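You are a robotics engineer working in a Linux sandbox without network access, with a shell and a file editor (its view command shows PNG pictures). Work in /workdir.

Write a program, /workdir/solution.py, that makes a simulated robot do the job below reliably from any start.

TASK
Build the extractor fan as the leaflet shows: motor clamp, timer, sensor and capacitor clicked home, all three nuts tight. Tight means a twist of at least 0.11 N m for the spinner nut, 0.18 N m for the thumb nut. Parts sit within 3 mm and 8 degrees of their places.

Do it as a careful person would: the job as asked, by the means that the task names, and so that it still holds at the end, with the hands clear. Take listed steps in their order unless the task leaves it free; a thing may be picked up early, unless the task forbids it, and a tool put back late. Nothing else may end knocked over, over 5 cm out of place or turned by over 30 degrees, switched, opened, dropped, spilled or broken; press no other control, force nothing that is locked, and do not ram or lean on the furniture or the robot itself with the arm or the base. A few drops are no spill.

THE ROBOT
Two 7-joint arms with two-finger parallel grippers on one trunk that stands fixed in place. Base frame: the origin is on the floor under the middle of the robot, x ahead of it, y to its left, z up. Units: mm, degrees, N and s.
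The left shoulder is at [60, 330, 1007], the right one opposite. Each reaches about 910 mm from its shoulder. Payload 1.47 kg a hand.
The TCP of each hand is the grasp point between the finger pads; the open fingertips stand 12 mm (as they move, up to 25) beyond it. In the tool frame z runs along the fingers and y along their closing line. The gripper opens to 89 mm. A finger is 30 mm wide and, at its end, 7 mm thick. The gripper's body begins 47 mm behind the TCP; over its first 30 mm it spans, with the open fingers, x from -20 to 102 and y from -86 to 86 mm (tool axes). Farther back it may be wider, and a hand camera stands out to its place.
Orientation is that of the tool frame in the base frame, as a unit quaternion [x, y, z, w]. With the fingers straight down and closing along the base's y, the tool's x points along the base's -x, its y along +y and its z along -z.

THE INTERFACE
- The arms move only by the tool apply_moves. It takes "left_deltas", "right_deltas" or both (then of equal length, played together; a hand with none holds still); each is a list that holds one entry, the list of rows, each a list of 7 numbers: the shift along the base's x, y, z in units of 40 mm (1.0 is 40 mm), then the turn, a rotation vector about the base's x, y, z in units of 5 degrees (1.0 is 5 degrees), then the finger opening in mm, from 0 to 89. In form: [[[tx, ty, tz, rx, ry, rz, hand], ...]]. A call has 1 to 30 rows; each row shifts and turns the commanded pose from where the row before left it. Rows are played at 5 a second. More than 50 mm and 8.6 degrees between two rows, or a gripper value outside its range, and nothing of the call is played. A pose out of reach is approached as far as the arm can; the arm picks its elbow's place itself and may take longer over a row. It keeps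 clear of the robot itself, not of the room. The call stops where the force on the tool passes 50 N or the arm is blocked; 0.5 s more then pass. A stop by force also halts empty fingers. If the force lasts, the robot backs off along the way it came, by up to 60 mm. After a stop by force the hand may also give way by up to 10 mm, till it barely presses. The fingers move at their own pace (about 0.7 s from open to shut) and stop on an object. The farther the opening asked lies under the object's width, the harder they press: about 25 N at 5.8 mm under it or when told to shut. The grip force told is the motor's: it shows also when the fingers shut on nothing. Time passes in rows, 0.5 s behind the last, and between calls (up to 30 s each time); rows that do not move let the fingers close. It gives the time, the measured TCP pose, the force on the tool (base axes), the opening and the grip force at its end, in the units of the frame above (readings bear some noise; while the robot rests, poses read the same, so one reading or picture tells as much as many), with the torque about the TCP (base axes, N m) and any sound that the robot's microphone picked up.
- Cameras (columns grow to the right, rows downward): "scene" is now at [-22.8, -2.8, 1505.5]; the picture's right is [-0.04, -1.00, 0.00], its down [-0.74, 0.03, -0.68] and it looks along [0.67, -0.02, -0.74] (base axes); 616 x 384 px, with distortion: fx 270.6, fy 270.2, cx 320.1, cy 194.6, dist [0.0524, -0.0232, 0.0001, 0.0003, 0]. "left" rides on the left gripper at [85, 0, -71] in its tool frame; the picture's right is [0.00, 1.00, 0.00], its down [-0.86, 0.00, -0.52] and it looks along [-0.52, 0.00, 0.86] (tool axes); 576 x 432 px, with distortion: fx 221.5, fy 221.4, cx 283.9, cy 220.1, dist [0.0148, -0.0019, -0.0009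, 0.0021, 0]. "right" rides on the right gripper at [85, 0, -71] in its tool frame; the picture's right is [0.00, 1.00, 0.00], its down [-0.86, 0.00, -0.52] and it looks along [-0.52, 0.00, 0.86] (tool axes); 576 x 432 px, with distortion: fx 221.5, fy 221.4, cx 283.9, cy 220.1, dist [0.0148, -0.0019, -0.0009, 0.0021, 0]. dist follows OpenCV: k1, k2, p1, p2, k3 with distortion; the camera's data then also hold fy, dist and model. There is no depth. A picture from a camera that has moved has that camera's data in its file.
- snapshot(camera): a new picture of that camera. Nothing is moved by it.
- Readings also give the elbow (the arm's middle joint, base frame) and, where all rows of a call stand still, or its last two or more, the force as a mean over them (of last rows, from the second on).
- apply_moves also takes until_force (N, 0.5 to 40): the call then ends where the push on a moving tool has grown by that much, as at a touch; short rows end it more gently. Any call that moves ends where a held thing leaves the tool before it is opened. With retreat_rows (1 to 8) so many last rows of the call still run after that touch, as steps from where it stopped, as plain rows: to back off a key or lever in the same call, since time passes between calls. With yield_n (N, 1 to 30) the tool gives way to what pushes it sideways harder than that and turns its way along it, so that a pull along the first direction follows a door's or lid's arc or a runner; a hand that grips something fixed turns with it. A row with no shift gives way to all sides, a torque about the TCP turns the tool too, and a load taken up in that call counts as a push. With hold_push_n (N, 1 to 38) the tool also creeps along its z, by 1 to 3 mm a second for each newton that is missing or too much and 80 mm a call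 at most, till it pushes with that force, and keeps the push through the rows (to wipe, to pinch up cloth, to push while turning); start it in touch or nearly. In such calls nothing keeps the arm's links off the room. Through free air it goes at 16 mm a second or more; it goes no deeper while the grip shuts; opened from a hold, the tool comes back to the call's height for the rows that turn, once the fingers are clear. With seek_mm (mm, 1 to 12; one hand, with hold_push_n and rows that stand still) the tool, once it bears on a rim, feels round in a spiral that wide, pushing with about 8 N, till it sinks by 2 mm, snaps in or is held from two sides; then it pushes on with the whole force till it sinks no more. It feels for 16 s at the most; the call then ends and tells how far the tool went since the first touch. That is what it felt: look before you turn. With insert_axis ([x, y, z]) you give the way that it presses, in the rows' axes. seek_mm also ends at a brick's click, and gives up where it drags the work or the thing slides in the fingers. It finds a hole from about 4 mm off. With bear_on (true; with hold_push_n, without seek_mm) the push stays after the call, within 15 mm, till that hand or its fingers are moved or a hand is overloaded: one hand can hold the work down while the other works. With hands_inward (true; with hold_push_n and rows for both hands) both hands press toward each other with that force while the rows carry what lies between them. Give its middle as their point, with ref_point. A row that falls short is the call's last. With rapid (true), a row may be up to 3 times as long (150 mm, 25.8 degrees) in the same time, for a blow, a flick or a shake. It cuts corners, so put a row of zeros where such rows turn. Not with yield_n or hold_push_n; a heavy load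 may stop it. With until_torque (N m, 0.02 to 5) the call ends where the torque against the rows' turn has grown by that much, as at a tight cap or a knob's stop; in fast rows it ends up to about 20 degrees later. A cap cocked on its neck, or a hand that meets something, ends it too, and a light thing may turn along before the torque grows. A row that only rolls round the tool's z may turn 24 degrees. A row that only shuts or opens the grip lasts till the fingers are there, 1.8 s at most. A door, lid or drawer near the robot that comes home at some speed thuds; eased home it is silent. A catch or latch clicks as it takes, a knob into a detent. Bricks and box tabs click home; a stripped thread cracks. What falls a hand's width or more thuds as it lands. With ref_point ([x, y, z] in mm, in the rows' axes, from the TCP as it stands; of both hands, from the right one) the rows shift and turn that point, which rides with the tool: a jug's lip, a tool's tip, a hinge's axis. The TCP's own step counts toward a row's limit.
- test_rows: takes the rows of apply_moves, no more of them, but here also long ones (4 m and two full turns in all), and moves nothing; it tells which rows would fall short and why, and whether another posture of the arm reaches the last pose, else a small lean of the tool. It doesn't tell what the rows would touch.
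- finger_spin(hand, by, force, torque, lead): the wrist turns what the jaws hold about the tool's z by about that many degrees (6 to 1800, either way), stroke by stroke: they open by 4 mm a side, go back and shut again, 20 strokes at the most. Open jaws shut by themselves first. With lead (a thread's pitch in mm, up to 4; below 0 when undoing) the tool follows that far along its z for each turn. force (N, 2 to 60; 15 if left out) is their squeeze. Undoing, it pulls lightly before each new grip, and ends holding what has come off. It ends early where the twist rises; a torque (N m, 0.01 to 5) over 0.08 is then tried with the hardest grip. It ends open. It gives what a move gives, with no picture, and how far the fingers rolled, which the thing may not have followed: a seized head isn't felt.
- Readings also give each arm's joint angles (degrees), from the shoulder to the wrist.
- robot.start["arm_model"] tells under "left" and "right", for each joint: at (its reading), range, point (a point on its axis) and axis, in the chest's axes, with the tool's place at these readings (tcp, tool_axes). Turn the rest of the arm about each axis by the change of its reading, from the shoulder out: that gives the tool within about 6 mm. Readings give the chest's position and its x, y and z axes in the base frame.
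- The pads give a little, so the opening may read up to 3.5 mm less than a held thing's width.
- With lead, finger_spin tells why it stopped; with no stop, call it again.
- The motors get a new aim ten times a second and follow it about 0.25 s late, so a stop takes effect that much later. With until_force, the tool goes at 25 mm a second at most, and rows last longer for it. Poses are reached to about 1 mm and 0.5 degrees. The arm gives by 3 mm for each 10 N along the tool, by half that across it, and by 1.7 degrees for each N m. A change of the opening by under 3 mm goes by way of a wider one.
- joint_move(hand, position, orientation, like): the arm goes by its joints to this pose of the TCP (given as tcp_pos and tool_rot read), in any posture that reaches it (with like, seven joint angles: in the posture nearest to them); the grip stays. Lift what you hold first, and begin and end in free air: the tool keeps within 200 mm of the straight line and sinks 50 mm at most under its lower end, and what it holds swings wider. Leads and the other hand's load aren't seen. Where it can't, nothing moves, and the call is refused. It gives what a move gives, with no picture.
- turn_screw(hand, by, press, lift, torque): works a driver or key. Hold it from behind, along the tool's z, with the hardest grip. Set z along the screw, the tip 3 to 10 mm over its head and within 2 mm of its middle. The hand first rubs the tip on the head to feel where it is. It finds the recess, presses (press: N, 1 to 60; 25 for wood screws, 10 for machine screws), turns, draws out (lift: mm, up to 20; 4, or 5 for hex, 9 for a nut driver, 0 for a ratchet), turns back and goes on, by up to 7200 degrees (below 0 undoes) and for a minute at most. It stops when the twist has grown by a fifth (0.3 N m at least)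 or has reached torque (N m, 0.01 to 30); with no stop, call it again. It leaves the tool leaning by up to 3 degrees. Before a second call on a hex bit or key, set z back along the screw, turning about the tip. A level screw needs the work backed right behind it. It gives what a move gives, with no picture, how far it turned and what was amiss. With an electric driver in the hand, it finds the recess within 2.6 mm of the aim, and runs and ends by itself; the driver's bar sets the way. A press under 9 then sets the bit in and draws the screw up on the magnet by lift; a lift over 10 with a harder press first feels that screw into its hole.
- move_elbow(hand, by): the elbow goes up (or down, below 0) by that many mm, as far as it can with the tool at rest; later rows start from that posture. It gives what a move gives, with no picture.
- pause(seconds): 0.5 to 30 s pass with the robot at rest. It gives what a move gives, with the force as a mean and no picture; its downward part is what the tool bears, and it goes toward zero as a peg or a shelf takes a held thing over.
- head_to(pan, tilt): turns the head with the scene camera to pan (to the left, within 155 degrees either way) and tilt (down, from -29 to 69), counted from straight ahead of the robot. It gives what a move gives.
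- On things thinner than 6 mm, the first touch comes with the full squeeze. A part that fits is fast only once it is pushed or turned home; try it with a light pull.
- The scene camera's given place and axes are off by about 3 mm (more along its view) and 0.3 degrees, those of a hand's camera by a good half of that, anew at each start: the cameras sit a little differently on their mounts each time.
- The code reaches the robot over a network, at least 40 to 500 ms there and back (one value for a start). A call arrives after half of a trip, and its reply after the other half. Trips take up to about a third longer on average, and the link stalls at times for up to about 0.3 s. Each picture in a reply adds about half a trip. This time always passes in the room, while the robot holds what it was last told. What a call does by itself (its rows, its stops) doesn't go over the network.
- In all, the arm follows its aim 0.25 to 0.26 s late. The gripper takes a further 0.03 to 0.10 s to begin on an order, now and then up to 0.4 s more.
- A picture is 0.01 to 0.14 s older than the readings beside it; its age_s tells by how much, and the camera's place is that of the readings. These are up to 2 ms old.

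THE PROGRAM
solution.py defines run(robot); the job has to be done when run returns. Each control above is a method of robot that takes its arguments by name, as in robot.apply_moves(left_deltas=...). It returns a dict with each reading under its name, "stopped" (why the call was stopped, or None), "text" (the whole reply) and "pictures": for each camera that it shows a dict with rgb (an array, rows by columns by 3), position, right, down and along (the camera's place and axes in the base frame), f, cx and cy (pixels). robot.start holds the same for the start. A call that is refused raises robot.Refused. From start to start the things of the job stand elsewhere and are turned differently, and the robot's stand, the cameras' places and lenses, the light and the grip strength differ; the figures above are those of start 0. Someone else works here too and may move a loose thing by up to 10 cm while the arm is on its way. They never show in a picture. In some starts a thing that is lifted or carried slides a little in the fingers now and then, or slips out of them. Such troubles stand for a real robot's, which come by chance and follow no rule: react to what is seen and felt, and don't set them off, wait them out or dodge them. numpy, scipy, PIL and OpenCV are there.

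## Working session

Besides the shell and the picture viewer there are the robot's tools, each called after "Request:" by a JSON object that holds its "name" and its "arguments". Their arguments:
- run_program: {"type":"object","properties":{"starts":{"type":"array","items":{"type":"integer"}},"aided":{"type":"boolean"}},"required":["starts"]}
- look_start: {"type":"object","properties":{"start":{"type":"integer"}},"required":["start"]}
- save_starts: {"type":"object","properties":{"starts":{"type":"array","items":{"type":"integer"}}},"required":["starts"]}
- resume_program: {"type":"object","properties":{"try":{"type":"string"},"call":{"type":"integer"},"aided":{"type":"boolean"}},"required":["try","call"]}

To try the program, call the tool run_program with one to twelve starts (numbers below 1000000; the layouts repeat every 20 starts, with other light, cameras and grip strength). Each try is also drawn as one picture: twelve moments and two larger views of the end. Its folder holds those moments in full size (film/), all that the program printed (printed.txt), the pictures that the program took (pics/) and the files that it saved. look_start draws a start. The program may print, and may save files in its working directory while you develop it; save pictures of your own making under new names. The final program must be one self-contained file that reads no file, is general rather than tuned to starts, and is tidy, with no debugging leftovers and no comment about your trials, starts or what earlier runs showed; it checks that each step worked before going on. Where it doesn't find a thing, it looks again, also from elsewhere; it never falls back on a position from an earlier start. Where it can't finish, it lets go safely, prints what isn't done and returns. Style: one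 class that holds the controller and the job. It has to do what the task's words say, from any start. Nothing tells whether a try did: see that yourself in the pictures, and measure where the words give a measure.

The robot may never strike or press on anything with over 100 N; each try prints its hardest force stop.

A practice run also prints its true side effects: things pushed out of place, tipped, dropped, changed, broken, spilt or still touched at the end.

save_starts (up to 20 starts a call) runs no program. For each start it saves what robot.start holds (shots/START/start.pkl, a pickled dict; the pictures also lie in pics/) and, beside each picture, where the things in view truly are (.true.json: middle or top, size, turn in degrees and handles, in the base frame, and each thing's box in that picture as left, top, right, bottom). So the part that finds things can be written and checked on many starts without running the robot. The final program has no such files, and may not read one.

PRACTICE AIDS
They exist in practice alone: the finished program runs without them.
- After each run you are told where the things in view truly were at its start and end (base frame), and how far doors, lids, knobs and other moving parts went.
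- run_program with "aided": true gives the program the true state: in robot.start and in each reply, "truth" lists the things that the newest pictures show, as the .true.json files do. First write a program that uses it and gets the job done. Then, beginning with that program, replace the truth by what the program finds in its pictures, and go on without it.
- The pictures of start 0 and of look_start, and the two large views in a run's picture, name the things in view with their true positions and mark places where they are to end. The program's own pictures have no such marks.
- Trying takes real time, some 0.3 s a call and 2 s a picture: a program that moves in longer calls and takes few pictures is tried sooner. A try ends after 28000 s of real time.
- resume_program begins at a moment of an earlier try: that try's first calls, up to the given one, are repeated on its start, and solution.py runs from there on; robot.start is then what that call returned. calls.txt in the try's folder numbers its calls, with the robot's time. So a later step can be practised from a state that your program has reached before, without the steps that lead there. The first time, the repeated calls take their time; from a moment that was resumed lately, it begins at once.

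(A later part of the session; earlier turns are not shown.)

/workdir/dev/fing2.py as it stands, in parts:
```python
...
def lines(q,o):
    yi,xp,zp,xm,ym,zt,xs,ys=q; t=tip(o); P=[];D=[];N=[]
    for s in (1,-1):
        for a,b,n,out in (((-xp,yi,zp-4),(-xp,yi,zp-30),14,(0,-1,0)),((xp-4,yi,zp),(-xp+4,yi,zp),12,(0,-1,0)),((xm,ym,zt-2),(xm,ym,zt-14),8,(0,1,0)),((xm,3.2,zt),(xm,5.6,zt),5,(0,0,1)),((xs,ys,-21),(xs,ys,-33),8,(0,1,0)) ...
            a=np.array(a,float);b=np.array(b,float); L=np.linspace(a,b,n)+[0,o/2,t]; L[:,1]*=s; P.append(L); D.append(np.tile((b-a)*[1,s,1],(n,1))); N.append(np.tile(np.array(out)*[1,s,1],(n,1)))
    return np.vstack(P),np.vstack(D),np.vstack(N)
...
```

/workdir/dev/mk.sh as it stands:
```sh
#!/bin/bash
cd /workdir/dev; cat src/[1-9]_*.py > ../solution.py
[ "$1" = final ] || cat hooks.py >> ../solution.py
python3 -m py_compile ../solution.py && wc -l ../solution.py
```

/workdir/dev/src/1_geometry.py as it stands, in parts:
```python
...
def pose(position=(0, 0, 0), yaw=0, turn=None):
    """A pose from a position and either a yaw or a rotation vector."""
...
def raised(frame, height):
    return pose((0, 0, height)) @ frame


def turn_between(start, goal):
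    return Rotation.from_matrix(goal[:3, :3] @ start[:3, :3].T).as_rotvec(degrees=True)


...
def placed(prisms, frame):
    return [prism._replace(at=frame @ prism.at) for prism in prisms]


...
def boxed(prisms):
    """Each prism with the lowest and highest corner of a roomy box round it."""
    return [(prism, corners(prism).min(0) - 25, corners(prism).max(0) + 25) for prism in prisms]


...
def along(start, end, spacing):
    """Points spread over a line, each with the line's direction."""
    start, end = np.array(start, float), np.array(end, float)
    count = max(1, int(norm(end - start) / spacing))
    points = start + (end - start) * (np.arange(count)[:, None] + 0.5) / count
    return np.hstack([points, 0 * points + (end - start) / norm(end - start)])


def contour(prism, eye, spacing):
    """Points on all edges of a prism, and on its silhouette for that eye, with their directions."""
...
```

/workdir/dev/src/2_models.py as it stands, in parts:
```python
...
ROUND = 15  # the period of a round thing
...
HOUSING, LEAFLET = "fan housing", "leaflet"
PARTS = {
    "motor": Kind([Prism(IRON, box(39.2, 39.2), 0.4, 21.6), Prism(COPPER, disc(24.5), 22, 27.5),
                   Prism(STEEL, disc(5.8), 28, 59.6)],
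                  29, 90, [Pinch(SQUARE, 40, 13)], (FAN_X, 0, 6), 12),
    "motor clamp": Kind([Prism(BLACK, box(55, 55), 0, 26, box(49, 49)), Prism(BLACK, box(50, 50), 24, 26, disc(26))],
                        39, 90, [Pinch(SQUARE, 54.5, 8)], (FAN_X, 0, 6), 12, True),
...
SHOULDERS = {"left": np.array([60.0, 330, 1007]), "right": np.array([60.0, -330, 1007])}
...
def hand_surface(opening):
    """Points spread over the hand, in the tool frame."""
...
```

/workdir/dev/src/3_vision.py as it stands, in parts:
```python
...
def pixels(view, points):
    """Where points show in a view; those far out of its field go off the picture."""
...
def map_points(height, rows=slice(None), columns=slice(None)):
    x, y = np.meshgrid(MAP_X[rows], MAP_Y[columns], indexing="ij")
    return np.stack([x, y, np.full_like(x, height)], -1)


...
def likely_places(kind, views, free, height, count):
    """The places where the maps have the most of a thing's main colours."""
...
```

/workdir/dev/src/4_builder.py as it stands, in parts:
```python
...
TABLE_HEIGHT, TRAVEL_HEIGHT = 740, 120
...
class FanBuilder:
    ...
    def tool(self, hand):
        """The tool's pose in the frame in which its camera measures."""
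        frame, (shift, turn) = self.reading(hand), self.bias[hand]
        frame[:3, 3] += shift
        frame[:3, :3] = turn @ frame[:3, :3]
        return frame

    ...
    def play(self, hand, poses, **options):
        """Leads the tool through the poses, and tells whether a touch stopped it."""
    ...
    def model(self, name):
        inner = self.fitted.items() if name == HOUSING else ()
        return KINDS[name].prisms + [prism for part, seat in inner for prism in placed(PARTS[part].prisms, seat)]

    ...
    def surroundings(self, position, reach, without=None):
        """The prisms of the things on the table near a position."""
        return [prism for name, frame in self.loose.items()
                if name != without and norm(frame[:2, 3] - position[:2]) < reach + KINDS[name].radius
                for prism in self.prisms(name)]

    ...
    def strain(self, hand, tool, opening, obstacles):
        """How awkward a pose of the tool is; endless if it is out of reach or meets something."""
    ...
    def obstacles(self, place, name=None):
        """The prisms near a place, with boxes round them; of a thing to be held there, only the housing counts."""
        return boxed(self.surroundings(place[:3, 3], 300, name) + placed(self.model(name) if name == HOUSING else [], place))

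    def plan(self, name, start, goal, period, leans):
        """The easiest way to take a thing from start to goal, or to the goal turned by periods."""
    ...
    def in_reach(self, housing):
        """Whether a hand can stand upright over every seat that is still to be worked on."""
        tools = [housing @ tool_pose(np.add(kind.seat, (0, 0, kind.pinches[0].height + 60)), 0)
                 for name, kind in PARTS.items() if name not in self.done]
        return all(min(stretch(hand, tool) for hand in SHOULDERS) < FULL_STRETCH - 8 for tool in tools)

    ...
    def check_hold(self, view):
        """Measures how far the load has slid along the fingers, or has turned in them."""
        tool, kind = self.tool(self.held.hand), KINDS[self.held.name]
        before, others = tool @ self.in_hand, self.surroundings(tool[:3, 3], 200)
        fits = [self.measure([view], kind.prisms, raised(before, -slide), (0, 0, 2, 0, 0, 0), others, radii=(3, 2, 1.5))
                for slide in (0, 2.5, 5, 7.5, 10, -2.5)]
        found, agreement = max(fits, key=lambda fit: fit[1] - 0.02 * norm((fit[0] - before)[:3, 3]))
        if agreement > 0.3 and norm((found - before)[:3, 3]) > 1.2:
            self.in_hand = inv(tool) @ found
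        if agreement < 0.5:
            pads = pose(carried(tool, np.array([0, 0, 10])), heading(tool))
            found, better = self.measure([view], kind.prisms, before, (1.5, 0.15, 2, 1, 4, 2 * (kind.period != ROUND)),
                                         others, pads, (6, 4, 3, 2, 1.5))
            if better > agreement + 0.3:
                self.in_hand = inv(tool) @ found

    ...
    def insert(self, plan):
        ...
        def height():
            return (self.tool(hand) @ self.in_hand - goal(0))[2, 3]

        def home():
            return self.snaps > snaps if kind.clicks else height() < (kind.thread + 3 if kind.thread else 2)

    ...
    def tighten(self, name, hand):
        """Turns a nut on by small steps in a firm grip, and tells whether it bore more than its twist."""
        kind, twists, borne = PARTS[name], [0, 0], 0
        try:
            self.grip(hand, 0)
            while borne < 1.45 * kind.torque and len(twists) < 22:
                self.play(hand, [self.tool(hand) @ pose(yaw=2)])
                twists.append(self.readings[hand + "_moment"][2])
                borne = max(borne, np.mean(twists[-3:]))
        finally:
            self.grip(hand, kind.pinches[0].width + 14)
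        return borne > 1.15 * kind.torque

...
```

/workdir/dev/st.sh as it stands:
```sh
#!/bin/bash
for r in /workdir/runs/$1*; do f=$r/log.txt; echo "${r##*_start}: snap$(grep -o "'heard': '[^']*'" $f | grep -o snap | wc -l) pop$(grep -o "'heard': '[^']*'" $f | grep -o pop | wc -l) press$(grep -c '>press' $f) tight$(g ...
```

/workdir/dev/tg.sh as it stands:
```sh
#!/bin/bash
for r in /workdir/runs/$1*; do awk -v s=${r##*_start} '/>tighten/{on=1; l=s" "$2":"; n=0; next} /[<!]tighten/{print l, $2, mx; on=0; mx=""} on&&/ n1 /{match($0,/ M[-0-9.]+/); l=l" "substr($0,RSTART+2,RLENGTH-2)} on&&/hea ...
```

```bash
cd /workdir/dev; for r in ../runs/03[0245]*; do echo -n "${r##*_start}:"; awk '/>screw spinner/{a=1} a&&/>insert Plan\(duct/{b=1} b&&/measure fan housing/{print $(NF-1); exit}' $r/log.txt | tr -d ']\n'; echo -n ' '; done; echo; grep -E 'NUT|>screw|finge|CHANGE' ../runs/035_start145/log.txt | sed 's/q\[[^]]*\]//; s/the twist at the wrist rose to the//' | cut -c1-170 | head -16; awk '/>screw spinner/{a=1} />fit duct/{exit} a&&/ joint /{print}' ../runs/035_start145/log.txt | tail -14 | cut -c1-120; grep -h -A4 'LOW spinner nut <[^ ]* [^ ]* [789]\.' ../runs/03[0-5]*/log.txt ../runs/022*/log.txt | grep -v 'look\|measure' | cut -c1-100 | head -40
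```

```text
110:-0.08 111:0.04 112:-0.01 113:-0.0 114:-1.22 115:-0.1 116:-0.05 117:0.05 118:-0.22 119:-0.27 123:-0.21 133:0.33 135:0.04 137:0.13 138:0.07 139:-0.12 153:-0.1 155:-0.32 140:0.08 141:0.0 142:0.04 144:-0.28 145:-9.76 146:-0.51 147:0.06 148:0.07 149:-0.01 150:-0.0 
  CHANGE fan housing None <667.6 -161.7 740.0 y1.6 t0.0>
  CHANGE leaflet None <945.4 -197.2 740.0 y-4.6 t0.0>
  CHANGE motor None <469.6 -37.0 740.0 y1.2 t0.0>
  CHANGE motor clamp None <567.4 171.9 740.0 y-26.3 t0.0>
  CHANGE timer None <855.3 -465.4 740.0 y13.9 t0.0>
  CHANGE sensor None <654.8 -380.5 740.0 y26.2 t0.0>
  CHANGE capacitor None <477.1 -201.9 740.0 y-0.0 t0.0>
  CHANGE impeller None <700.4 80.0 740.0 y7.8 t0.0>
  CHANGE spinner nut None <589.8 283.2 740.0 y-0.0 t0.0>
  CHANGE duct ring None <702.5 266.6 740.0 y-0.0 t0.0>
  CHANGE grille None <493.1 -424.3 740.0 y-12.9 t0.0>
  CHANGE first thumb nut None <664.3 -272.8 740.0 y-0.0 t0.0>
  CHANGE second thumb nut None <791.2 -315.4 740.0 y-0.0 t0.0>
 !set_down RuntimeError('the timer slipped out of the fingers')
!fit RuntimeError('the timer slipped out of the fingers')
  !hover RuntimeError('the capacitor slipped out of the fingers')
  .294 joint t647 r n0 p[621.6, -165.4, 824.9] F[-0.7, 0.4, -0.4] M-0.01 o25.5 q[-5, 34, 26, 98, -18, 52, 159] 
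  .296 joint t654 r n0 p[622.0, -165.6, 824.5] F[-0.4, -0.1, -0.3] M-0.01 o40.5 q[-6, 34, 26, 98, -18, 52, -70] 
  .298 joint t657 r n0 p[621.9, -165.9, 824.4] F[0.5, -0.5, -0.1] M-0.01 o40.5 q[-8, 34, 28, 98, -20, 52, -160] 
  .301 joint t666 r n0 p[621.7, -165.4, 823.5] F[0.4, 0.3, -0.5] M-0.04 o26.0 q[-5, 34, 25, 98, -18, 52, 158] 
  .303 joint t672 r n0 p[621.5, -165.9, 824.1] F[-0.6, -0.7, 0.5] M-0.01 o39.6 q[-5, 34, 25, 98, -17, 52, -70] 
  .305 joint t675 r n0 p[621.4, -166.0, 823.6] F[0.7, 0.6, -0.7] M0.02 o39.6 q[-6, 34, 26, 98, -18, 52, -160] 
  .308 joint t684 r n0 p[621.9, -165.3, 823.0] F[0.8, 0.4, 0.4] M0.0 o25.3 q[-4, 34, 25, 98, -17, 52, 160] 
  .310 joint t691 r n0 p[621.7, -165.4, 822.6] F[-0.1, -0.1, -0.8] M-0.02 o40.1 q[-5, 34, 25, 98, -17, 51, -70] 
  .312 joint t694 r n0 p[622.1, -165.4, 823.3] F[0.1, 0.2, 0.3] M0.03 o40.1 q[-6, 34, 26, 98, -18, 52, -160] 
  .314 joint t700 r n0 p[622.1, -166.0, 823.0] F[0.8, -0.6, 0.1] M0.0 o40.1 q[-5, 34, 25, 98, -18, 52, 90] 
  .316 joint t703 r n0 p[622.4, -165.1, 823.5] F[0.5, -0.9, -0.3] M-0.02 o40.1 q[-4, 34, 24, 98, -17, 52, 0] 
  .318 joint t705 r n0 p[621.3, -165.3, 823.5] F[-0.7, 0.0, -0.1] M-0.01 o40.1 q[-3, 34, 23, 98, -16, 52, 14] 
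  .321 joint t720 r n0 p[621.4, -165.3, 823.3] F[-0.5, -1.1, -0.2] M0.02 o39.6 q[-2, 33, 21, 98, -15, 51, 90] 
  .323 joint t723 r n0 p[621.6, -165.2, 822.5] F[0.4, 0.1, 0.2] M0.01 o39.6 q[-1, 33, 21, 98, -14, 51, 0] 
  LOW spinner nut <0.5 0.5 7.4 y-105.0 t0.1> True
  .167 apply t396 l n2 p[504.3, -19.7, 827.3] F[0.4, 0.4, 0.8] M0.0 o35.6 
 >confirm spinner nut left
   .168 apply t398 l n4 p[504.0, -20.1, 883.9] F[0.2, 0.4, 0.0] M-0.01 o35.6 
   .169 apply t400 l n2 p[504.5, -19.3, 882.4] F[0.6, 0.0, -0.1] M-0.04 o88.4 
--
  LOW spinner nut <-0.3 0.2 8.6 y-60.0 t0.6> True
  .188 apply t402 r n2 p[629.3, -176.4, 831.7] F[-0.6, 0.1, -0.5] M-0.01 o35.9 
 >confirm spinner nut right
   .189 apply t403 r n4 p[629.9, -176.8, 883.6] F[-0.5, -0.6, -0.7] M0.0 o35.9 
   .190 apply t404 r n2 p[629.7, -176.6, 884.7] F[0.3, 0.2, 0.0] M-0.01 o88.7 
--
  LOW spinner nut <-0.2 0.0 8.5 y-105.2 t0.1> True
  .169 apply t349 l n2 p[506.0, -23.1, 830.6] F[-0.9, 0.7, 0.4] M0.01 o35.8 
 >confirm spinner nut left
   .170 apply t350 l n4 p[506.2, -23.5, 884.5] F[-0.3, -0.6, -0.8] M0.01 o35.8 
   .171 apply t351 l n2 p[505.9, -22.4, 882.9] F[-0.6, -0.1, 0.3] M0.01 o88.7 
--
  LOW spinner nut <1.3 -0.6 8.6 y-75.0 t0.3> True
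  .154 apply t302 r n2 p[617.0, -153.0, 834.8] F[0.1, -0.1, 0.7] M0.02 o35.7 
 >confirm spinner nut right
   .155 apply t304 r n3 p[614.8, -153.6, 884.0] F[0.0, 0.3, 0.8] M-0.04 o35.7 
   .156 apply t305 r n2 p[617.5, -152.6, 883.5] F[-0.5, 0.2, -0.1] M-0.02 o88.9 
--
  LOW spinner nut <-0.0 0.1 9.0 y-60.2 t0.2> True
  .171 apply t369 r n3 p[616.1, -153.6, 841.0] F[-0.2, -0.4, -0.1] M-0.02 o25.8 
   hold 0.00 <616.4 -153.8 814.6 y-65.4 t0.2> []
--
  LOW spinner nut <-0.1 0.3 7.7 y-179.9 t0.2> True
  .231 apply t435 l n2 p[608.7, 0.8, 830.7] F[0.5, 0.7, -0.2] M0.0 o35.8 
 >confirm spinner nut left
   .232 apply t437 l n4 p[608.1, 1.4, 885.0] F[0.3, 0.2, 0.7] M0.0 o35.8 
   .233 apply t438 l n2 p[608.5, 1.2, 882.4] F[-0.2, -0.5, -0.4] M-0.04 o89.0 
--
  LOW spinner nut <0.4 -0.1 8.4 y-59.9 t0.1> True
  .163 apply t306 r n2 p[608.4, -193.2, 831.4] F[0.0, -0.6, -0.1] M0.0 o36.1 
 >confirm spinner nut right
   .164 apply t308 r n4 p[607.4, -191.9, 884.4] F[-0.5, 0.3, -0.6] M0.0 o36.1 
   .165 apply t309 r n2 p[607.8, -192.9, 884.3] F[0.4, 0.6, -0.8] M0.03 o89.0 
```

```bash
cd /workdir/dev; for s in 145 146 149 142; do echo $s; grep -A12 -m1 '>tighten spinner' ../runs/035_start$s/log.txt | awk '/<tighten/{exit} / apply /{print}' | sed 's/.*p\[/[/' | cut -c1-70; done; grep -h 'finge' ../runs/035_start145/log.txt | grep '^ *\.' | head -1 | cut -c1-260
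```

```text
145
[621.5, -165.1, 822.6] F[0.0, 0.4, -0.3] M-0.02 o26.3 
[621.4, -165.4, 822.6] F[2.1, 0.2, -0.2] M0.02 o26.3 
[621.2, -165.3, 822.8] F[0.5, 0.0, -1.5] M0.1 o26.3 
[621.1, -165.4, 823.2] F[-0.2, -0.8, -2.4] M0.1 o26.3 
[621.9, -164.9, 822.8] F[1.0, 0.9, -2.4] M0.08 o26.3 
[622.0, -164.5, 822.8] F[0.2, 1.0, -2.4] M0.16 o26.3 
[621.9, -165.2, 822.8] F[0.4, 1.4, -0.2] M0.15 o26.3 
[621.4, -165.1, 823.0] F[0.8, 0.5, -1.0] M0.15 o26.3 
[621.4, -165.0, 823.0] F[-0.6, -0.1, -0.1] M0.17 o26.3 
[621.4, -165.3, 823.0] F[1.1, -0.4, 0.9] M0.18 o26.3 
[621.3, -165.3, 822.7] F[0.6, -0.3, 0.3] M-0.01 o39.9 
146
[607.9, -131.9, 823.1] F[0.3, 0.1, 0.1] M-0.01 o25.3 
[607.7, -131.4, 823.2] F[0.7, -1.2, 0.4] M0.14 o25.3 
[608.0, -131.6, 823.2] F[0.6, -1.2, -0.4] M0.28 o25.3 
[608.2, -131.6, 823.2] F[1.0, -0.3, 0.8] M0.36 o25.3 
[607.4, -131.9, 823.3] F[0.9, -0.2, -0.8] M0.01 o39.3 
149
[608.2, -192.0, 823.5] F[-0.7, -0.3, -1.1] M-0.01 o26.1 
[608.4, -192.2, 823.5] F[0.8, -0.2, -0.6] M0.04 o26.1 
[608.1, -192.0, 823.5] F[0.4, 0.7, 0.0] M0.14 o26.1 
[608.0, -192.0, 823.5] F[0.4, -0.8, 0.2] M0.11 o26.1 
[608.1, -192.0, 823.5] F[0.9, 0.1, 0.6] M0.09 o25.8 
[608.0, -192.0, 823.5] F[-0.2, 1.3, -1.3] M0.04 o25.8 
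[608.0, -192.0, 823.5] F[0.8, 0.2, 0.1] M0.03 o25.0 
[608.0, -192.0, 823.5] F[-0.7, -0.4, 0.4] M0.14 o25.0 
[608.1, -192.0, 823.4] F[0.6, 0.0, -0.1] M0.23 o25.0 
[608.1, -192.0, 823.4] F[0.3, 0.3, -1.3] M0.21 o25.0 
[608.1, -192.0, 823.4] F[0.5, 0.6, 0.4] M0.02 o39.7 
142
[591.2, -62.6, 823.0] F[0.8, -0.5, 0.3] M-0.02 o25.7 
[591.1, -62.4, 823.0] F[-0.8, -0.3, -0.1] M0.02 o25.7 
[591.2, -62.6, 823.0] F[-0.1, 1.1, 0.2] M0.07 o25.7 
[591.2, -62.6, 823.0] F[-0.6, -0.1, 0.4] M0.14 o25.2 
[591.2, -62.6, 823.0] F[0.1, 0.1, 0.6] M0.26 o25.2 
[591.3, -62.6, 823.0] F[-0.4, -0.5, 0.5] M0.27 o25.2 
[591.3, -62.6, 823.0] F[0.0, 0.2, 0.6] M0.01 o39.6 
  .319 finge t717 r n0 p[621.4, -165.3, 823.5] F[0.4, 0.0, -0.8] M-0.02 o38.3 q[-2, 33, 22, 98, -15, 51, 20] {'stopped': 'the twist at the wrist rose to the torque asked for', 'fingers rolled': 2.0, 'strokes': 2}
```

```bash
cd /workdir/dev; python3 - <<'EOF'
p='src/4_builder.py'; s=open(p).read()
def rep(a,b):
    global s
    assert s.count(a)==1,(s.count(a),a)
    s=s.replace(a,b)
rep('''            if better > agreement + 0.3:
''','''            if better > agreement + 0.3 and np.radians(norm(turn_between(before, found))) * kind.radius > 2:
''')
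rep('''height() < (kind.thread + 3 if kind.thread else 2)''','''height() < kind.thread + 2''')
rep('''        """Turns a nut on by small steps in a firm grip, and tells whether it bore more than its twist."""
''','''        """Turns a nut on by small steps in a firm grip, and tells whether it bore more than its twist.

        A light push downward keeps the housing from turning along.
        """
''')
rep('''                self.play(hand, [self.tool(hand) @ pose(yaw=2)])
''','''                sink = 0.5 if self.readings[hand + "_force"][2] < 3 else 0
                self.play(hand, [self.tool(hand) @ pose((0, 0, sink), 2)])
''')
open(p,'w').write(s)
EOF
./mk.sh; awk 'length>120 {print FILENAME": "FNR": "$0}' src/*.py
```

```text
1762 ../solution.py
src/3_vision.py: 250:                 normals *= np.sign(((pixels(view, lines[:, :3] + 0.1 * lines[:, 6:]) - spots) * normals).sum(1))[:, None]
src/4_builder.py: 100:         return np.vstack([hand_surface(self.opening[hand])] + [contour(prism, np.zeros(3), 15)[:, :3] for prism in load])
src/4_builder.py: 284:             places = likely_places(kind, views, free, TABLE_HEIGHT, 2 if kind.radius > 100 else 3 if kind.radius > 40 else 7)
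src/4_builder.py: 343:             self.loose[name] = frame @ pose(yaw=np.degrees(np.arctan2(frame[2, 1], frame[2, 0])) * (kind.period == ROUND))
src/4_builder.py: 352:             near = np.min([norm((map_points(0) - shoulder)[..., :2], axis=2) for shoulder in SHOULDERS.values()], 0) < 900
src/4_builder.py: 375:         return boxed(self.surroundings(place[:3, 3], 300, name) + placed(self.model(name) if name == HOUSING else [], place))
src/4_builder.py: 409:         cost = np.maximum(0, 60 - gap) / 20 + np.maximum(0, 130 - margin) / 60 + norm(spots - start[:3, 3], axis=1) / 400
src/4_builder.py: 494:             if self.in_reach(pose((*np.multiply(shift, 1 - 6 / max(6, norm(shift))), 0)) @ start) and self.in_reach(goal):
src/4_builder.py: 551:         if np.isinf(self.strain(hand, raised(goal, 1), plan.pinch.width + room - 4, self.obstacles(self.loose[name], name))):
src/4_builder.py: 695:                 self.held, self.in_hand = plan._replace(grasp=flip @ plan.grasp, goal=plan.goal @ flip), self.in_hand @ flip
src/4_builder.py: 852:                 pushes += [([pose(PARTS[name].seat, turn + gap) @ pose((radius, 0, top)) for radius in (41.5, 40, 43)], 50)
```

```bash
cd /workdir/dev; python3 - <<'EOF'
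p='src/4_builder.py'; s=open(p).read()
def rep(a,b):
    global s
    assert s.count(a)==1,(s.count(a),a)
    s=s.replace(a,b)
rep('''        return np.vstack([hand_surface(self.opening[hand])] + [contour(prism, np.zeros(3), 15)[:, :3] for prism in load])
''','''        edges = [contour(prism, np.zeros(3), 15)[:, :3] for prism in load]
        return np.vstack([hand_surface(self.opening[hand]), *edges])
''')
rep('''            places = likely_places(kind, views, free, TABLE_HEIGHT, 2 if kind.radius > 100 else 3 if kind.radius > 40 else 7)
''','''            count = 2 if kind.radius > 100 else 3 if kind.radius > 40 else 7
            places = likely_places(kind, views, free, TABLE_HEIGHT, count)
''')
rep('''            self.loose[name] = frame @ pose(yaw=np.degrees(np.arctan2(frame[2, 1], frame[2, 0])) * (kind.period == ROUND))
''','''            uphill = np.degrees(np.arctan2(frame[2, 1], frame[2, 0]))
            self.loose[name] = frame @ pose(yaw=uphill * (kind.period == ROUND))
''')
rep('''            near = np.min([norm((map_points(0) - shoulder)[..., :2], axis=2) for shoulder in SHOULDERS.values()], 0) < 900
''','''            near = np.any([norm((map_points(0) - point)[..., :2], axis=2) < 900 for point in SHOULDERS.values()], 0)
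''')
rep('''        return boxed(self.surroundings(place[:3, 3], 300, name) + placed(self.model(name) if name == HOUSING else [], place))
''','''        own = placed(self.model(name), place) if name == HOUSING else []
        return boxed(self.surroundings(place[:3, 3], 300, name) + own)
''')
rep('''        cost = np.maximum(0, 60 - gap) / 20 + np.maximum(0, 130 - margin) / 60 + norm(spots - start[:3, 3], axis=1) / 400
''','''        cost = np.maximum(0, 60 - gap) / 20 + np.maximum(0, 130 - margin) / 60
        cost += norm(spots - start[:3, 3], axis=1) / 400
''')
rep('''            if self.in_reach(pose((*np.multiply(shift, 1 - 6 / max(6, norm(shift))), 0)) @ start) and self.in_reach(goal):
''','''            short = pose((*np.multiply(shift, 1 - 6 / max(6, norm(shift))), 0)) @ start
            if self.in_reach(short) and self.in_reach(goal):
''')
rep('''        if np.isinf(self.strain(hand, raised(goal, 1), plan.pinch.width + room - 4, self.obstacles(self.loose[name], name))):
''','''        obstacles = self.obstacles(self.loose[name], name)
        if np.isinf(self.strain(hand, raised(goal, 1), plan.pinch.width + room - 4, obstacles)):
''')
rep('''                self.held, self.in_hand = plan._replace(grasp=flip @ plan.grasp, goal=plan.goal @ flip), self.in_hand @ flip
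''','''                self.held = plan._replace(grasp=flip @ plan.grasp, goal=plan.goal @ flip)
                self.in_hand = self.in_hand @ flip
''')
rep('''                pushes += [([pose(PARTS[name].seat, turn + gap) @ pose((radius, 0, top)) for radius in (41.5, 40, 43)], 50)
                           for gap in (150, 330, 150)]
''','''                gaps = [pose(PARTS[name].seat, turn + angle) for angle in (150, 330, 150)]  # between the blades
                pushes += [([gap @ pose((radius, 0, top)) for radius in (41.5, 40, 43)], 50) for gap in gaps]
''')
open(p,'w').write(s)
p='src/3_vision.py'; s=open(p).read()
rep('''                normals *= np.sign(((pixels(view, lines[:, :3] + 0.1 * lines[:, 6:]) - spots) * normals).sum(1))[:, None]
''','''                across = pixels(view, lines[:, :3] + 0.1 * lines[:, 6:]) - spots
                normals *= np.sign((across * normals).sum(1))[:, None]
''')
open(p,'w').write(s)
EOF
./mk.sh; python3 - <<'EOF'
import ast,builtins,re
src=''.join(open(f'/workdir/dev/src/{n}').read() for n in ('1_geometry.py','2_models.py','3_vision.py','4_builder.py'))
t=ast.parse(src)
defs=[n.name for n in ast.walk(t) if isinstance(n,ast.FunctionDef)]
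for n in t.body:
    if isinstance(n,ast.Assign):
        defs+=[x.id for x in ast.walk(n.targets[0]) if isinstance(x,ast.Name)]
print('unused:',[d for d in set(defs) if len(re.findall(r'\b'+d+r'\b',src))<2])
stored={n.id for n in ast.walk(t) if isinstance(n,ast.Name) and isinstance(n.ctx,ast.Store)}|{a.arg for a in ast.walk(t) if isinstance(a,ast.arg)}|set(defs)|set(dir(builtins))|{(a.asname or a.name) for n in ast.walk(t) if isinstance(n,(ast.Import,ast.ImportFrom)) for a in n.names}|{'FanBuilder','mishap'}
print('undefined:',{n.id for n in ast.walk(t) if isinstance(n,ast.Name)}-stored)
EOF
```

```text
1771 ../solution.py
unused: ['run', '__init__']
undefined: set()
```

Request:
{"name": "run_program", "arguments": {"starts": [151,152,154,156,157,158,159,163,165,161]}}

```text
start 151: the program ran to its end; ended at 1206 s after 463 calls; force stops 0; side effects: none; picture: runs/036_start151/film.png
truly, at the start (base frame, mm): fan housing middle [647.0, -156.0, 787.0], turned 117.0 degrees; fan motor middle [458.0, -248.0, 770.0], turned 40.0 degrees; impeller middle [724.0, 41.0, 751.0], turned -172.0 degrees; duct ring middle [710.0, 278.0, 775.0], turned -138.0 degrees; fan grille middle [695.0, -404.0, 751.0], turned 17.0 degrees; motor clamp middle [484.0, 79.0, 753.0], turned 136.0 degrees; timer module middle [567.0, -365.0, 758.0], turned 138.0 degrees; humidity sensor middle [474.0, -100.0, 758.0], turned 149.0 degrees; capacitor middle [436.0, -376.0, 760.0], turned 145.0 degrees; spinner nut middle [467.0, 155.0, 748.0], turned -39.0 degrees; thumb nut middle [527.0, -477.0, 748.0], turned -90.0 degrees; thumb nut middle [856.0, -469.0, 748.0], turned 26.0 degrees
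truly, at the end (base frame, mm): fan housing middle [647.0, -155.0, 787.0], turned 116.0 degrees; impeller middle [662.0, -186.0, 785.0], turned 175.0 degrees; duct ring middle [662.0, -186.0, 781.0], turned -142.0 degrees; fan grille middle [662.0, -185.0, 827.0], turned 116.0 degrees; motor clamp middle [662.0, -185.0, 759.0], turned 116.0 degrees; timer module middle [573.0, -109.0, 764.0], turned -64.0 degrees; humidity sensor middle [656.0, -68.0, 764.0], turned 116.0 degrees; capacitor middle [614.0, -88.0, 766.0], turned 171.0 degrees; spinner nut middle [662.0, -185.0, 804.0], turned -88.0 degrees; thumb nut middle [594.0, -162.0, 829.0], turned -83.0 degrees; thumb nut middle [730.0, -209.0, 829.0], turned 34.0 degrees
the duct ring slipped out of the fingers
the left arm was stopped: stopped in row 1 (left hand): the held thing left the tool; the commanded pose is now the measured one
The fan is built.

start 152: the program ran to its end; ended at 1071 s after 456 calls; force stops 0; side effects: none; picture: runs/036_start152/film.png
truly, at the start (base frame, mm): fan housing middle [620.0, -142.0, 787.0], turned -172.0 degrees; fan motor middle [581.0, 78.0, 770.0], turned 131.0 degrees; impeller middle [687.0, 65.0, 751.0], turned -76.0 degrees; duct ring middle [643.0, 280.0, 775.0], turned 24.0 degrees; fan grille middle [816.0, -458.0, 751.0], turned -12.0 degrees; motor clamp middle [528.0, 237.0, 753.0], turned 0.0 degrees; timer module middle [567.0, -361.0, 758.0], turned 93.0 degrees; humidity sensor middle [707.0, -398.0, 758.0], turned -175.0 degrees; capacitor middle [651.0, -497.0, 760.0], turned 84.0 degrees; spinner nut middle [493.0, 17.0, 748.0], turned -161.0 degrees; thumb nut middle [635.0, -614.0, 748.0], turned -67.0 degrees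; thumb nut middle [708.0, -311.0, 748.0], turned -5.0 degrees
truly, at the end (base frame, mm): fan housing middle [619.0, -142.0, 787.0], turned -172.0 degrees; impeller middle [653.0, -137.0, 785.0], turned -113.0 degrees; duct ring middle [652.0, -138.0, 781.0], turned 16.0 degrees; fan grille middle [654.0, -137.0, 827.0], turned 8.0 degrees; motor clamp middle [653.0, -137.0, 759.0], turned 8.0 degrees; timer module middle [552.0, -198.0, 764.0], turned -172.0 degrees; humidity sensor middle [540.0, -106.0, 764.0], turned -172.0 degrees; capacitor middle [546.0, -152.0, 766.0], turned -178.0 degrees; spinner nut middle [653.0, -137.0, 804.0], turned 172.0 degrees; thumb nut middle [696.0, -80.0, 829.0], turned -5.0 degrees; thumb nut middle [609.0, -195.0, 829.0], turned -23.0 degrees
The fan is built.

start 154: the program ran to its end; ended at 1039 s after 396 calls; force stops 0; side effects: none; picture: runs/036_start154/film.png
truly, at the start (base frame, mm): fan housing middle [661.0, -121.0, 787.0], turned -83.0 degrees; fan motor middle [675.0, 235.0, 770.0], turned -69.0 degrees; impeller middle [466.0, -25.0, 751.0], turned -166.0 degrees; duct ring middle [673.0, 92.0, 775.0], turned -39.0 degrees; fan grille middle [703.0, -351.0, 751.0], turned 55.0 degrees; motor clamp middle [469.0, 230.0, 753.0], turned 87.0 degrees; timer module middle [527.0, -572.0, 758.0], turned -102.0 degrees; humidity sensor middle [547.0, -379.0, 758.0], turned 52.0 degrees; capacitor middle [560.0, -478.0, 760.0], turned -78.0 degrees; spinner nut middle [557.0, 139.0, 748.0], turned 123.0 degrees; thumb nut middle [452.0, -149.0, 748.0], turned -2.0 degrees; thumb nut middle [482.0, -242.0, 748.0], turned -121.0 degrees
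truly, at the end (base frame, mm): fan housing middle [663.0, -123.0, 787.0], turned -82.0 degrees; impeller middle [659.0, -89.0, 785.0], turned 157.0 degrees; duct ring middle [659.0, -90.0, 781.0], turned -103.0 degrees; fan grille middle [659.0, -89.0, 827.0], turned 98.0 degrees; motor clamp middle [658.0, -89.0, 759.0], turned 8.0 degrees; timer module middle [719.0, -190.0, 764.0], turned 98.0 degrees; humidity sensor middle [628.0, -203.0, 764.0], turned 98.0 degrees; capacitor middle [673.0, -196.0, 766.0], turned -55.0 degrees; thumb nut middle [601.0, -46.0, 829.0], turned -15.0 degrees; thumb nut middle [716.0, -133.0, 829.0], turned -146.0 degrees
The fan is built.

start 156: the program ran to its end; ended at 1133 s after 423 calls; force stops 0; side effects: none; picture: runs/036_start156/film.png
truly, at the start (base frame, mm): fan housing middle [626.0, -149.0, 787.0], turned -169.0 degrees; fan motor middle [464.0, -11.0, 770.0], turned -8.0 degrees; impeller middle [672.0, 13.0, 751.0], turned 8.0 degrees; duct ring middle [656.0, 217.0, 775.0], turned -63.0 degrees; fan grille middle [622.0, -378.0, 751.0], turned -97.0 degrees; motor clamp middle [559.0, 48.0, 753.0], turned -91.0 degrees; timer module middle [443.0, -290.0, 758.0], turned -31.0 degrees; humidity sensor middle [483.0, -579.0, 758.0], turned -81.0 degrees; capacitor middle [661.0, -498.0, 760.0], turned -89.0 degrees; spinner nut middle [476.0, 224.0, 748.0], turned 24.0 degrees; thumb nut middle [541.0, -516.0, 748.0], turned 34.0 degrees; thumb nut middle [493.0, -374.0, 748.0], turned 94.0 degrees
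truly, at the end (base frame, mm): fan housing middle [625.0, -148.0, 787.0], turned -168.0 degrees; impeller middle [658.0, -141.0, 785.0], turned 11.0 degrees; duct ring middle [659.0, -142.0, 781.0], turned -109.0 degrees; fan grille middle [659.0, -142.0, 827.0], turned -168.0 degrees; motor clamp middle [658.0, -141.0, 759.0], turned -78.0 degrees; timer module middle [562.0, -208.0, 764.0], turned 11.0 degrees; humidity sensor middle [543.0, -118.0, 764.0], turned 12.0 degrees; capacitor middle [553.0, -163.0, 766.0], turned 10.0 degrees; spinner nut middle [658.0, -141.0, 804.0], turned -43.0 degrees; thumb nut middle [698.0, -81.0, 829.0], turned 38.0 degrees; thumb nut middle [619.0, -201.0, 829.0], turned 89.0 degrees
the fingers did not close on the grille
the grille is not where it was
The fan is built.

start 157: the program ran to its end; ended at 1068 s after 411 calls; force stops 0; side effects: none; picture: runs/036_start157/film.png
truly, at the start (base frame, mm): fan housing middle [624.0, -97.0, 787.0], turned -86.0 degrees; fan motor middle [502.0, 162.0, 770.0], turned -81.0 degrees; impeller middle [478.0, -25.0, 751.0], turned 99.0 degrees; duct ring middle [710.0, 127.0, 775.0], turned -33.0 degrees; fan grille middle [506.0, -401.0, 751.0], turned -94.0 degrees; motor clamp middle [518.0, 81.0, 753.0], turned -107.0 degrees; timer module middle [759.0, -106.0, 758.0], turned -161.0 degrees; humidity sensor middle [545.0, -292.0, 758.0], turned 162.0 degrees; capacitor middle [698.0, -335.0, 760.0], turned -62.0 degrees; spinner nut middle [507.0, 277.0, 748.0], turned -17.0 degrees; thumb nut middle [484.0, -177.0, 748.0], turned 38.0 degrees; thumb nut middle [617.0, -449.0, 748.0], turned 12.0 degrees
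truly, at the end (base frame, mm): fan housing middle [626.0, -97.0, 787.0], turned -85.0 degrees; impeller middle [623.0, -63.0, 785.0], turned 34.0 degrees; duct ring middle [624.0, -62.0, 781.0], turned -43.0 degrees; fan grille middle [624.0, -63.0, 827.0], turned -85.0 degrees; motor clamp middle [623.0, -63.0, 759.0], turned -175.0 degrees; timer module middle [678.0, -167.0, 764.0], turned -85.0 degrees; humidity sensor middle [586.0, -174.0, 764.0], turned 95.0 degrees; capacitor middle [632.0, -171.0, 766.0], turned -57.0 degrees; spinner nut middle [623.0, -63.0, 804.0], turned -75.0 degrees; thumb nut middle [678.0, -109.0, 829.0], turned 26.0 degrees; thumb nut middle [568.0, -16.0, 829.0], turned 40.0 degrees
The fan is built.

start 158: the program ran to its end; ended at 1089 s after 406 calls; force stops 0; side effects: none; picture: runs/036_start158/film.png
truly, at the start (base frame, mm): fan housing middle [585.0, -106.0, 787.0], turned -17.0 degrees; fan motor middle [542.0, 302.0, 770.0], turned 86.0 degrees; impeller middle [673.0, 140.0, 751.0], turned -162.0 degrees; duct ring middle [713.0, 271.0, 775.0], turned 5.0 degrees; fan grille middle [653.0, -308.0, 751.0], turned -94.0 degrees; motor clamp middle [528.0, 196.0, 753.0], turned 72.0 degrees; timer module middle [727.0, -465.0, 758.0], turned -26.0 degrees; humidity sensor middle [763.0, -362.0, 758.0], turned -162.0 degrees; capacitor middle [464.0, -419.0, 760.0], turned 134.0 degrees; spinner nut middle [756.0, -12.0, 748.0], turned 81.0 degrees; thumb nut middle [515.0, -350.0, 748.0], turned 171.0 degrees; thumb nut middle [452.0, -517.0, 748.0], turned -22.0 degrees
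truly, at the end (base frame, mm): fan housing middle [586.0, -105.0, 787.0], turned -17.0 degrees; impeller middle [554.0, -95.0, 785.0], turned 161.0 degrees; duct ring middle [554.0, -94.0, 781.0], turned -28.0 degrees; fan grille middle [555.0, -95.0, 827.0], turned -17.0 degrees; motor clamp middle [554.0, -95.0, 759.0], turned 73.0 degrees; timer module middle [671.0, -83.0, 764.0], turned -17.0 degrees; humidity sensor middle [644.0, -171.0, 764.0], turned -17.0 degrees; capacitor middle [657.0, -127.0, 766.0], turned -154.0 degrees; spinner nut middle [554.0, -95.0, 804.0], turned 63.0 degrees; thumb nut middle [490.0, -129.0, 829.0], turned 177.0 degrees; thumb nut middle [618.0, -61.0, 829.0], turned 16.0 degrees
The fan is built.

start 159: the program ran to its end; ended at 2576 s after 672 calls; force stops 0; side effects: none; picture: runs/036_start159/film.png
truly, at the start (base frame, mm): fan housing middle [702.0, -110.0, 787.0], turned -78.0 degrees; fan motor middle [643.0, 101.0, 770.0], turned 6.0 degrees; impeller middle [748.0, 138.0, 751.0], turned -19.0 degrees; duct ring middle [754.0, 300.0, 775.0], turned 94.0 degrees; fan grille middle [653.0, -334.0, 751.0], turned -76.0 degrees; motor clamp middle [546.0, 26.0, 753.0], turned -155.0 degrees; timer module middle [539.0, -570.0, 758.0], turned 142.0 degrees; humidity sensor middle [552.0, -162.0, 758.0], turned 12.0 degrees; capacitor middle [480.0, -78.0, 760.0], turned 16.0 degrees; spinner nut middle [537.0, 357.0, 748.0], turned -64.0 degrees; thumb nut middle [506.0, -441.0, 748.0], turned 86.0 degrees; thumb nut middle [534.0, -263.0, 748.0], turned -152.0 degrees
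truly, at the end (base frame, mm): fan housing middle [662.0, -104.0, 787.0], turned -68.0 degrees; impeller middle [649.0, -72.0, 785.0], turned -70.0 degrees; duct ring middle [650.0, -71.0, 781.0], turned 101.0 degrees; fan grille middle [650.0, -71.0, 827.0], turned -69.0 degrees; motor clamp middle [649.0, -72.0, 759.0], turned 111.0 degrees; timer module middle [732.0, -156.0, 764.0], turned 111.0 degrees; humidity sensor middle [646.0, -189.0, 764.0], turned -68.0 degrees; capacitor middle [689.0, -172.0, 766.0], turned -23.0 degrees; spinner nut middle [649.0, -72.0, 804.0], turned -121.0 degrees; thumb nut middle [716.0, -100.0, 829.0], turned 140.0 degrees; thumb nut middle [534.0, -263.0, 748.0], turned -152.0 degrees
the first thumb nut slipped out of the fingers
the first thumb nut slides over its thread, so it is the wrong way up
the first thumb nut slipped out of the fingers
the right arm was stopped: stopped in row 1 (right hand): the held thing left the tool; the commanded pose is now the measured one
the first thumb nut did not come tight
the first thumb nut did not come tight
the first thumb nut did not come tight
the first thumb nut did not come tight
Not done: first thumb nut, second thumb nut

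start 163: the program ran to its end; ended at 1424 s after 520 calls; force stops 0; side effects: none; picture: runs/036_start163/film.png
truly, at the start (base frame, mm): fan housing middle [631.0, -143.0, 787.0], turned 85.0 degrees; fan motor middle [499.0, 25.0, 770.0], turned 20.0 degrees; impeller middle [741.0, 112.0, 751.0], turned 131.0 degrees; duct ring middle [696.0, 337.0, 775.0], turned -66.0 degrees; fan grille middle [607.0, -404.0, 751.0], turned 106.0 degrees; motor clamp middle [574.0, 346.0, 753.0], turned -100.0 degrees; timer module middle [846.0, -385.0, 758.0], turned 38.0 degrees; humidity sensor middle [522.0, -529.0, 758.0], turned -136.0 degrees; capacitor middle [814.0, -498.0, 760.0], turned -127.0 degrees; spinner nut middle [591.0, 19.0, 748.0], turned -107.0 degrees; thumb nut middle [516.0, -234.0, 748.0], turned 83.0 degrees; thumb nut middle [730.0, -310.0, 748.0], turned 12.0 degrees
truly, at the end (base frame, mm): fan housing middle [633.0, -144.0, 787.0], turned 84.0 degrees; impeller middle [630.0, -178.0, 785.0], turned 83.0 degrees; duct ring middle [630.0, -179.0, 781.0], turned -146.0 degrees; fan grille middle [630.0, -177.0, 827.0], turned 84.0 degrees; motor clamp middle [630.0, -178.0, 759.0], turned -96.0 degrees; timer module middle [596.0, -66.0, 764.0], turned 84.0 degrees; humidity sensor middle [687.0, -75.0, 764.0], turned -96.0 degrees; capacitor middle [641.0, -71.0, 766.0], turned -98.0 degrees; spinner nut middle [630.0, -178.0, 804.0], turned -158.0 degrees; thumb nut middle [675.0, -234.0, 829.0], turned 96.0 degrees; thumb nut middle [584.0, -122.0, 829.0], turned 20.0 degrees
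the capacitor slipped out of the fingers
The fan is built.

start 165: the program ran to its end; ended at 1323 s after 491 calls; force stops 0; side effects: none; picture: runs/036_start165/film.png
truly, at the start (base frame, mm): fan housing middle [667.0, -162.0, 787.0], turned 1.0 degrees; fan motor middle [468.0, -35.0, 770.0], turned -2.0 degrees; impeller middle [698.0, 81.0, 751.0], turned -113.0 degrees; duct ring middle [700.0, 267.0, 775.0], turned -42.0 degrees; fan grille middle [492.0, -424.0, 751.0], turned 167.0 degrees; motor clamp middle [565.0, 172.0, 753.0], turned 154.0 degrees; timer module middle [854.0, -467.0, 758.0], turned 13.0 degrees; humidity sensor middle [653.0, -379.0, 758.0], turned 24.0 degrees; capacitor middle [475.0, -201.0, 760.0], turned -115.0 degrees; spinner nut middle [587.0, 284.0, 748.0], turned 121.0 degrees; thumb nut middle [663.0, -274.0, 748.0], turned 116.0 degrees; thumb nut middle [791.0, -317.0, 748.0], turned 118.0 degrees
truly, at the end (base frame, mm): fan housing middle [653.0, -162.0, 787.0], turned 5.0 degrees; impeller middle [619.0, -165.0, 785.0], turned -116.0 degrees; duct ring middle [619.0, -164.0, 781.0], turned -8.0 degrees; fan grille middle [619.0, -165.0, 827.0], turned -175.0 degrees; motor clamp middle [619.0, -165.0, 759.0], turned 95.0 degrees; timer module middle [722.0, -109.0, 764.0], turned 5.0 degrees; humidity sensor middle [731.0, -201.0, 764.0], turned 5.0 degrees; capacitor middle [726.0, -155.0, 766.0], turned -159.0 degrees; spinner nut middle [619.0, -165.0, 804.0], turned 63.0 degrees; thumb nut middle [573.0, -220.0, 829.0], turned 175.0 degrees; thumb nut middle [665.0, -110.0, 829.0], turned 106.0 degrees
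the capacitor slipped out of the fingers
the right arm was stopped: stopped in row 1 (right hand): the held thing left the tool; the commanded pose is now the measured one
the right arm fell short
The fan is built.

start 161: the program ran to its end; ended at 1164 s after 465 calls; force stops 0; side effects: none; picture: runs/036_start161/film.png
truly, at the start (base frame, mm): fan housing middle [652.0, -155.0, 787.0], turned -3.0 degrees; fan motor middle [486.0, -101.0, 770.0], turned -99.0 degrees; impeller middle [501.0, 12.0, 751.0], turned 79.0 degrees; duct ring middle [551.0, 193.0, 775.0], turned 145.0 degrees; fan grille middle [689.0, -429.0, 751.0], turned -37.0 degrees; motor clamp middle [631.0, 57.0, 753.0], turned 130.0 degrees; timer module middle [442.0, -488.0, 758.0], turned 95.0 degrees; humidity sensor middle [560.0, -639.0, 758.0], turned 61.0 degrees; capacitor middle [460.0, -356.0, 760.0], turned 175.0 degrees; spinner nut middle [442.0, 114.0, 748.0], turned 8.0 degrees; thumb nut middle [521.0, -344.0, 748.0], turned -130.0 degrees; thumb nut middle [496.0, -610.0, 748.0], turned -84.0 degrees
truly, at the end (base frame, mm): fan housing middle [650.0, -158.0, 787.0], turned -3.0 degrees; fan motor middle [616.0, -156.0, 776.0], turned -94.0 degrees; impeller middle [616.0, -156.0, 785.0], turned 55.0 degrees; duct ring middle [617.0, -157.0, 781.0], turned -174.0 degrees; fan grille middle [616.0, -155.0, 827.0], turned -3.0 degrees; motor clamp middle [616.0, -156.0, 759.0], turned 86.0 degrees; timer module middle [726.0, -116.0, 764.0], turned -3.0 degrees; humidity sensor middle [721.0, -208.0, 764.0], turned -3.0 degrees; capacitor middle [724.0, -162.0, 766.0], turned -114.0 degrees; spinner nut middle [616.0, -156.0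, 804.0], turned -86.0 degrees; thumb nut middle [670.0, -108.0, 829.0], turned -122.0 degrees; thumb nut middle [562.0, -204.0, 829.0], turned -29.0 degrees
the sensor slipped out of the fingers
the sensor slipped out of the fingers
The fan is built.
```

```bash
cd /workdir/dev; ./st.sh 036; ./tg.sh 036; for r in ../runs/036*; do echo -n "${r##*_start}:"; awk '/>screw spinner/{a=1} a&&/>insert Plan\(duct/{b=1} b&&/measure fan housing/{print $(NF-1); exit}' $r/log.txt | tr -d ']\n'; echo -n ' '; done
```

```text
151: snap4 pop0 press0 tight3 other[ 1 thud ] feel26 Fmax28 0short real 1548 cpu 123
152: snap5 pop1 press1 tight3 other[] feel25 Fmax28 0short real 1416 cpu 103
154: snap4 pop0 press0 tight3 other[] feel22 Fmax28 0short real 1322 cpu 104
156: snap4 pop0 press0 tight3 other[] feel19 Fmax7 0short real 1425 cpu 111
157: snap4 pop0 press0 tight3 other[] feel18 Fmax11 0short real 1359 cpu 100
158: snap4 pop0 press0 tight3 other[] feel24 Fmax17 0short real 1396 cpu 100
159: snap4 pop0 press0 tight1 other[ 2 thud ] feel22 Fmax10 0short real 2906 cpu 165
161: snap4 pop0 press0 tight3 other[ 2 thud ] feel22 Fmax17 0short real 1506 cpu 141
163: snap4 pop0 press0 tight3 other[] feel23 Fmax15 0short real 1712 cpu 131
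165: snap4 pop0 press0 tight3 other[ 1 thud ] feel16 Fmax10 1short real 1598 cpu 122
151 spinner: .04 .16 .12 .11 .05 .17 .2 .23 True 
151 first: .23 .15 .18 .15 .08 .06 .11 .02 .06 .26 .19 .31 .37 True 
151 second: .14 .2 .3 .37 True 
152 spinner: .17 .28 .35 True 
152 first: .13 .11 .13 .12 .06 .07 .0 .2 .22 .24 .28 .24 .23 .21 .16 .1 .14 .11 .1 .05 True 
152 second: .11 -.03 .02 .24 .25 .3 True 
154 spinner: .06 .26 .26 True 
154 first: .11 .05 .06 .19 .2 .34 .38 True 
154 second: .13 .11 .11 .06 .17 .22 .29 .34 True 
156 spinner: .13 .25 .24 True 
156 first: .11 .04 .11 .21 .26 .39 True 
156 second: .22 .25 .24 .22 .19 .09 .14 .14 .09 .1 .01 .2 .25 .28 .34 True 
157 spinner: .05 .17 .24 .29 True 
157 first: .15 .18 .11 .12 .02 -.03 .12 .19 .26 .29 .27 True 
157 second: .17 .15 .17 .1 .12 .1 .08 .02 .09 .22 .29 .3 True 
158 spinner: .03 .2 .18 .25 True 
158 first: .29 .23 .24 .16 .14 .13 .11 -.1 -.02 .2 .31 .34 True 
158 second: .21 .2 .11 .11 .13 .08 .2 .24 .37 True 
159 spinner: .0 .12 .12 .06 .2 .22 True 
161 spinner: .06 .26 .26 True 
161 first: .15 .27 .26 .32 True 
161 second: .3 .28 .25 True 
163 spinner: .07 .2 .23 True 
163 first: .08 .02 .03 .15 .27 .24 .22 .19 .18 .19 .18 .17 .1 .12 .08 .13 .04 .06 .04 .12 True 
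163 second: .17 .2 .26 .24 .21 .19 .19 .18 .15 .15 .1 .09 .08 .08 .03 .1 .16 .34 .31 True 
165 spinner: .05 .08 .11 .12 .24 .29 True 
165 first: .21 .27 .2 .22 .2 .17 .17 .13 .18 .14 .11 .04 .04 .17 .26 .27 .36 True 
165 second: .23 .26 .27 .19 .16 .18 .2 .09 .11 .07 .01 .05 .23 .25 .37 True 
151:0.0 152:0.12 154:0.28 156:0.01 157:-0.15 158:0.3 159:-0.31 161:-0.03 163:-0.32 165:-0.15 
```

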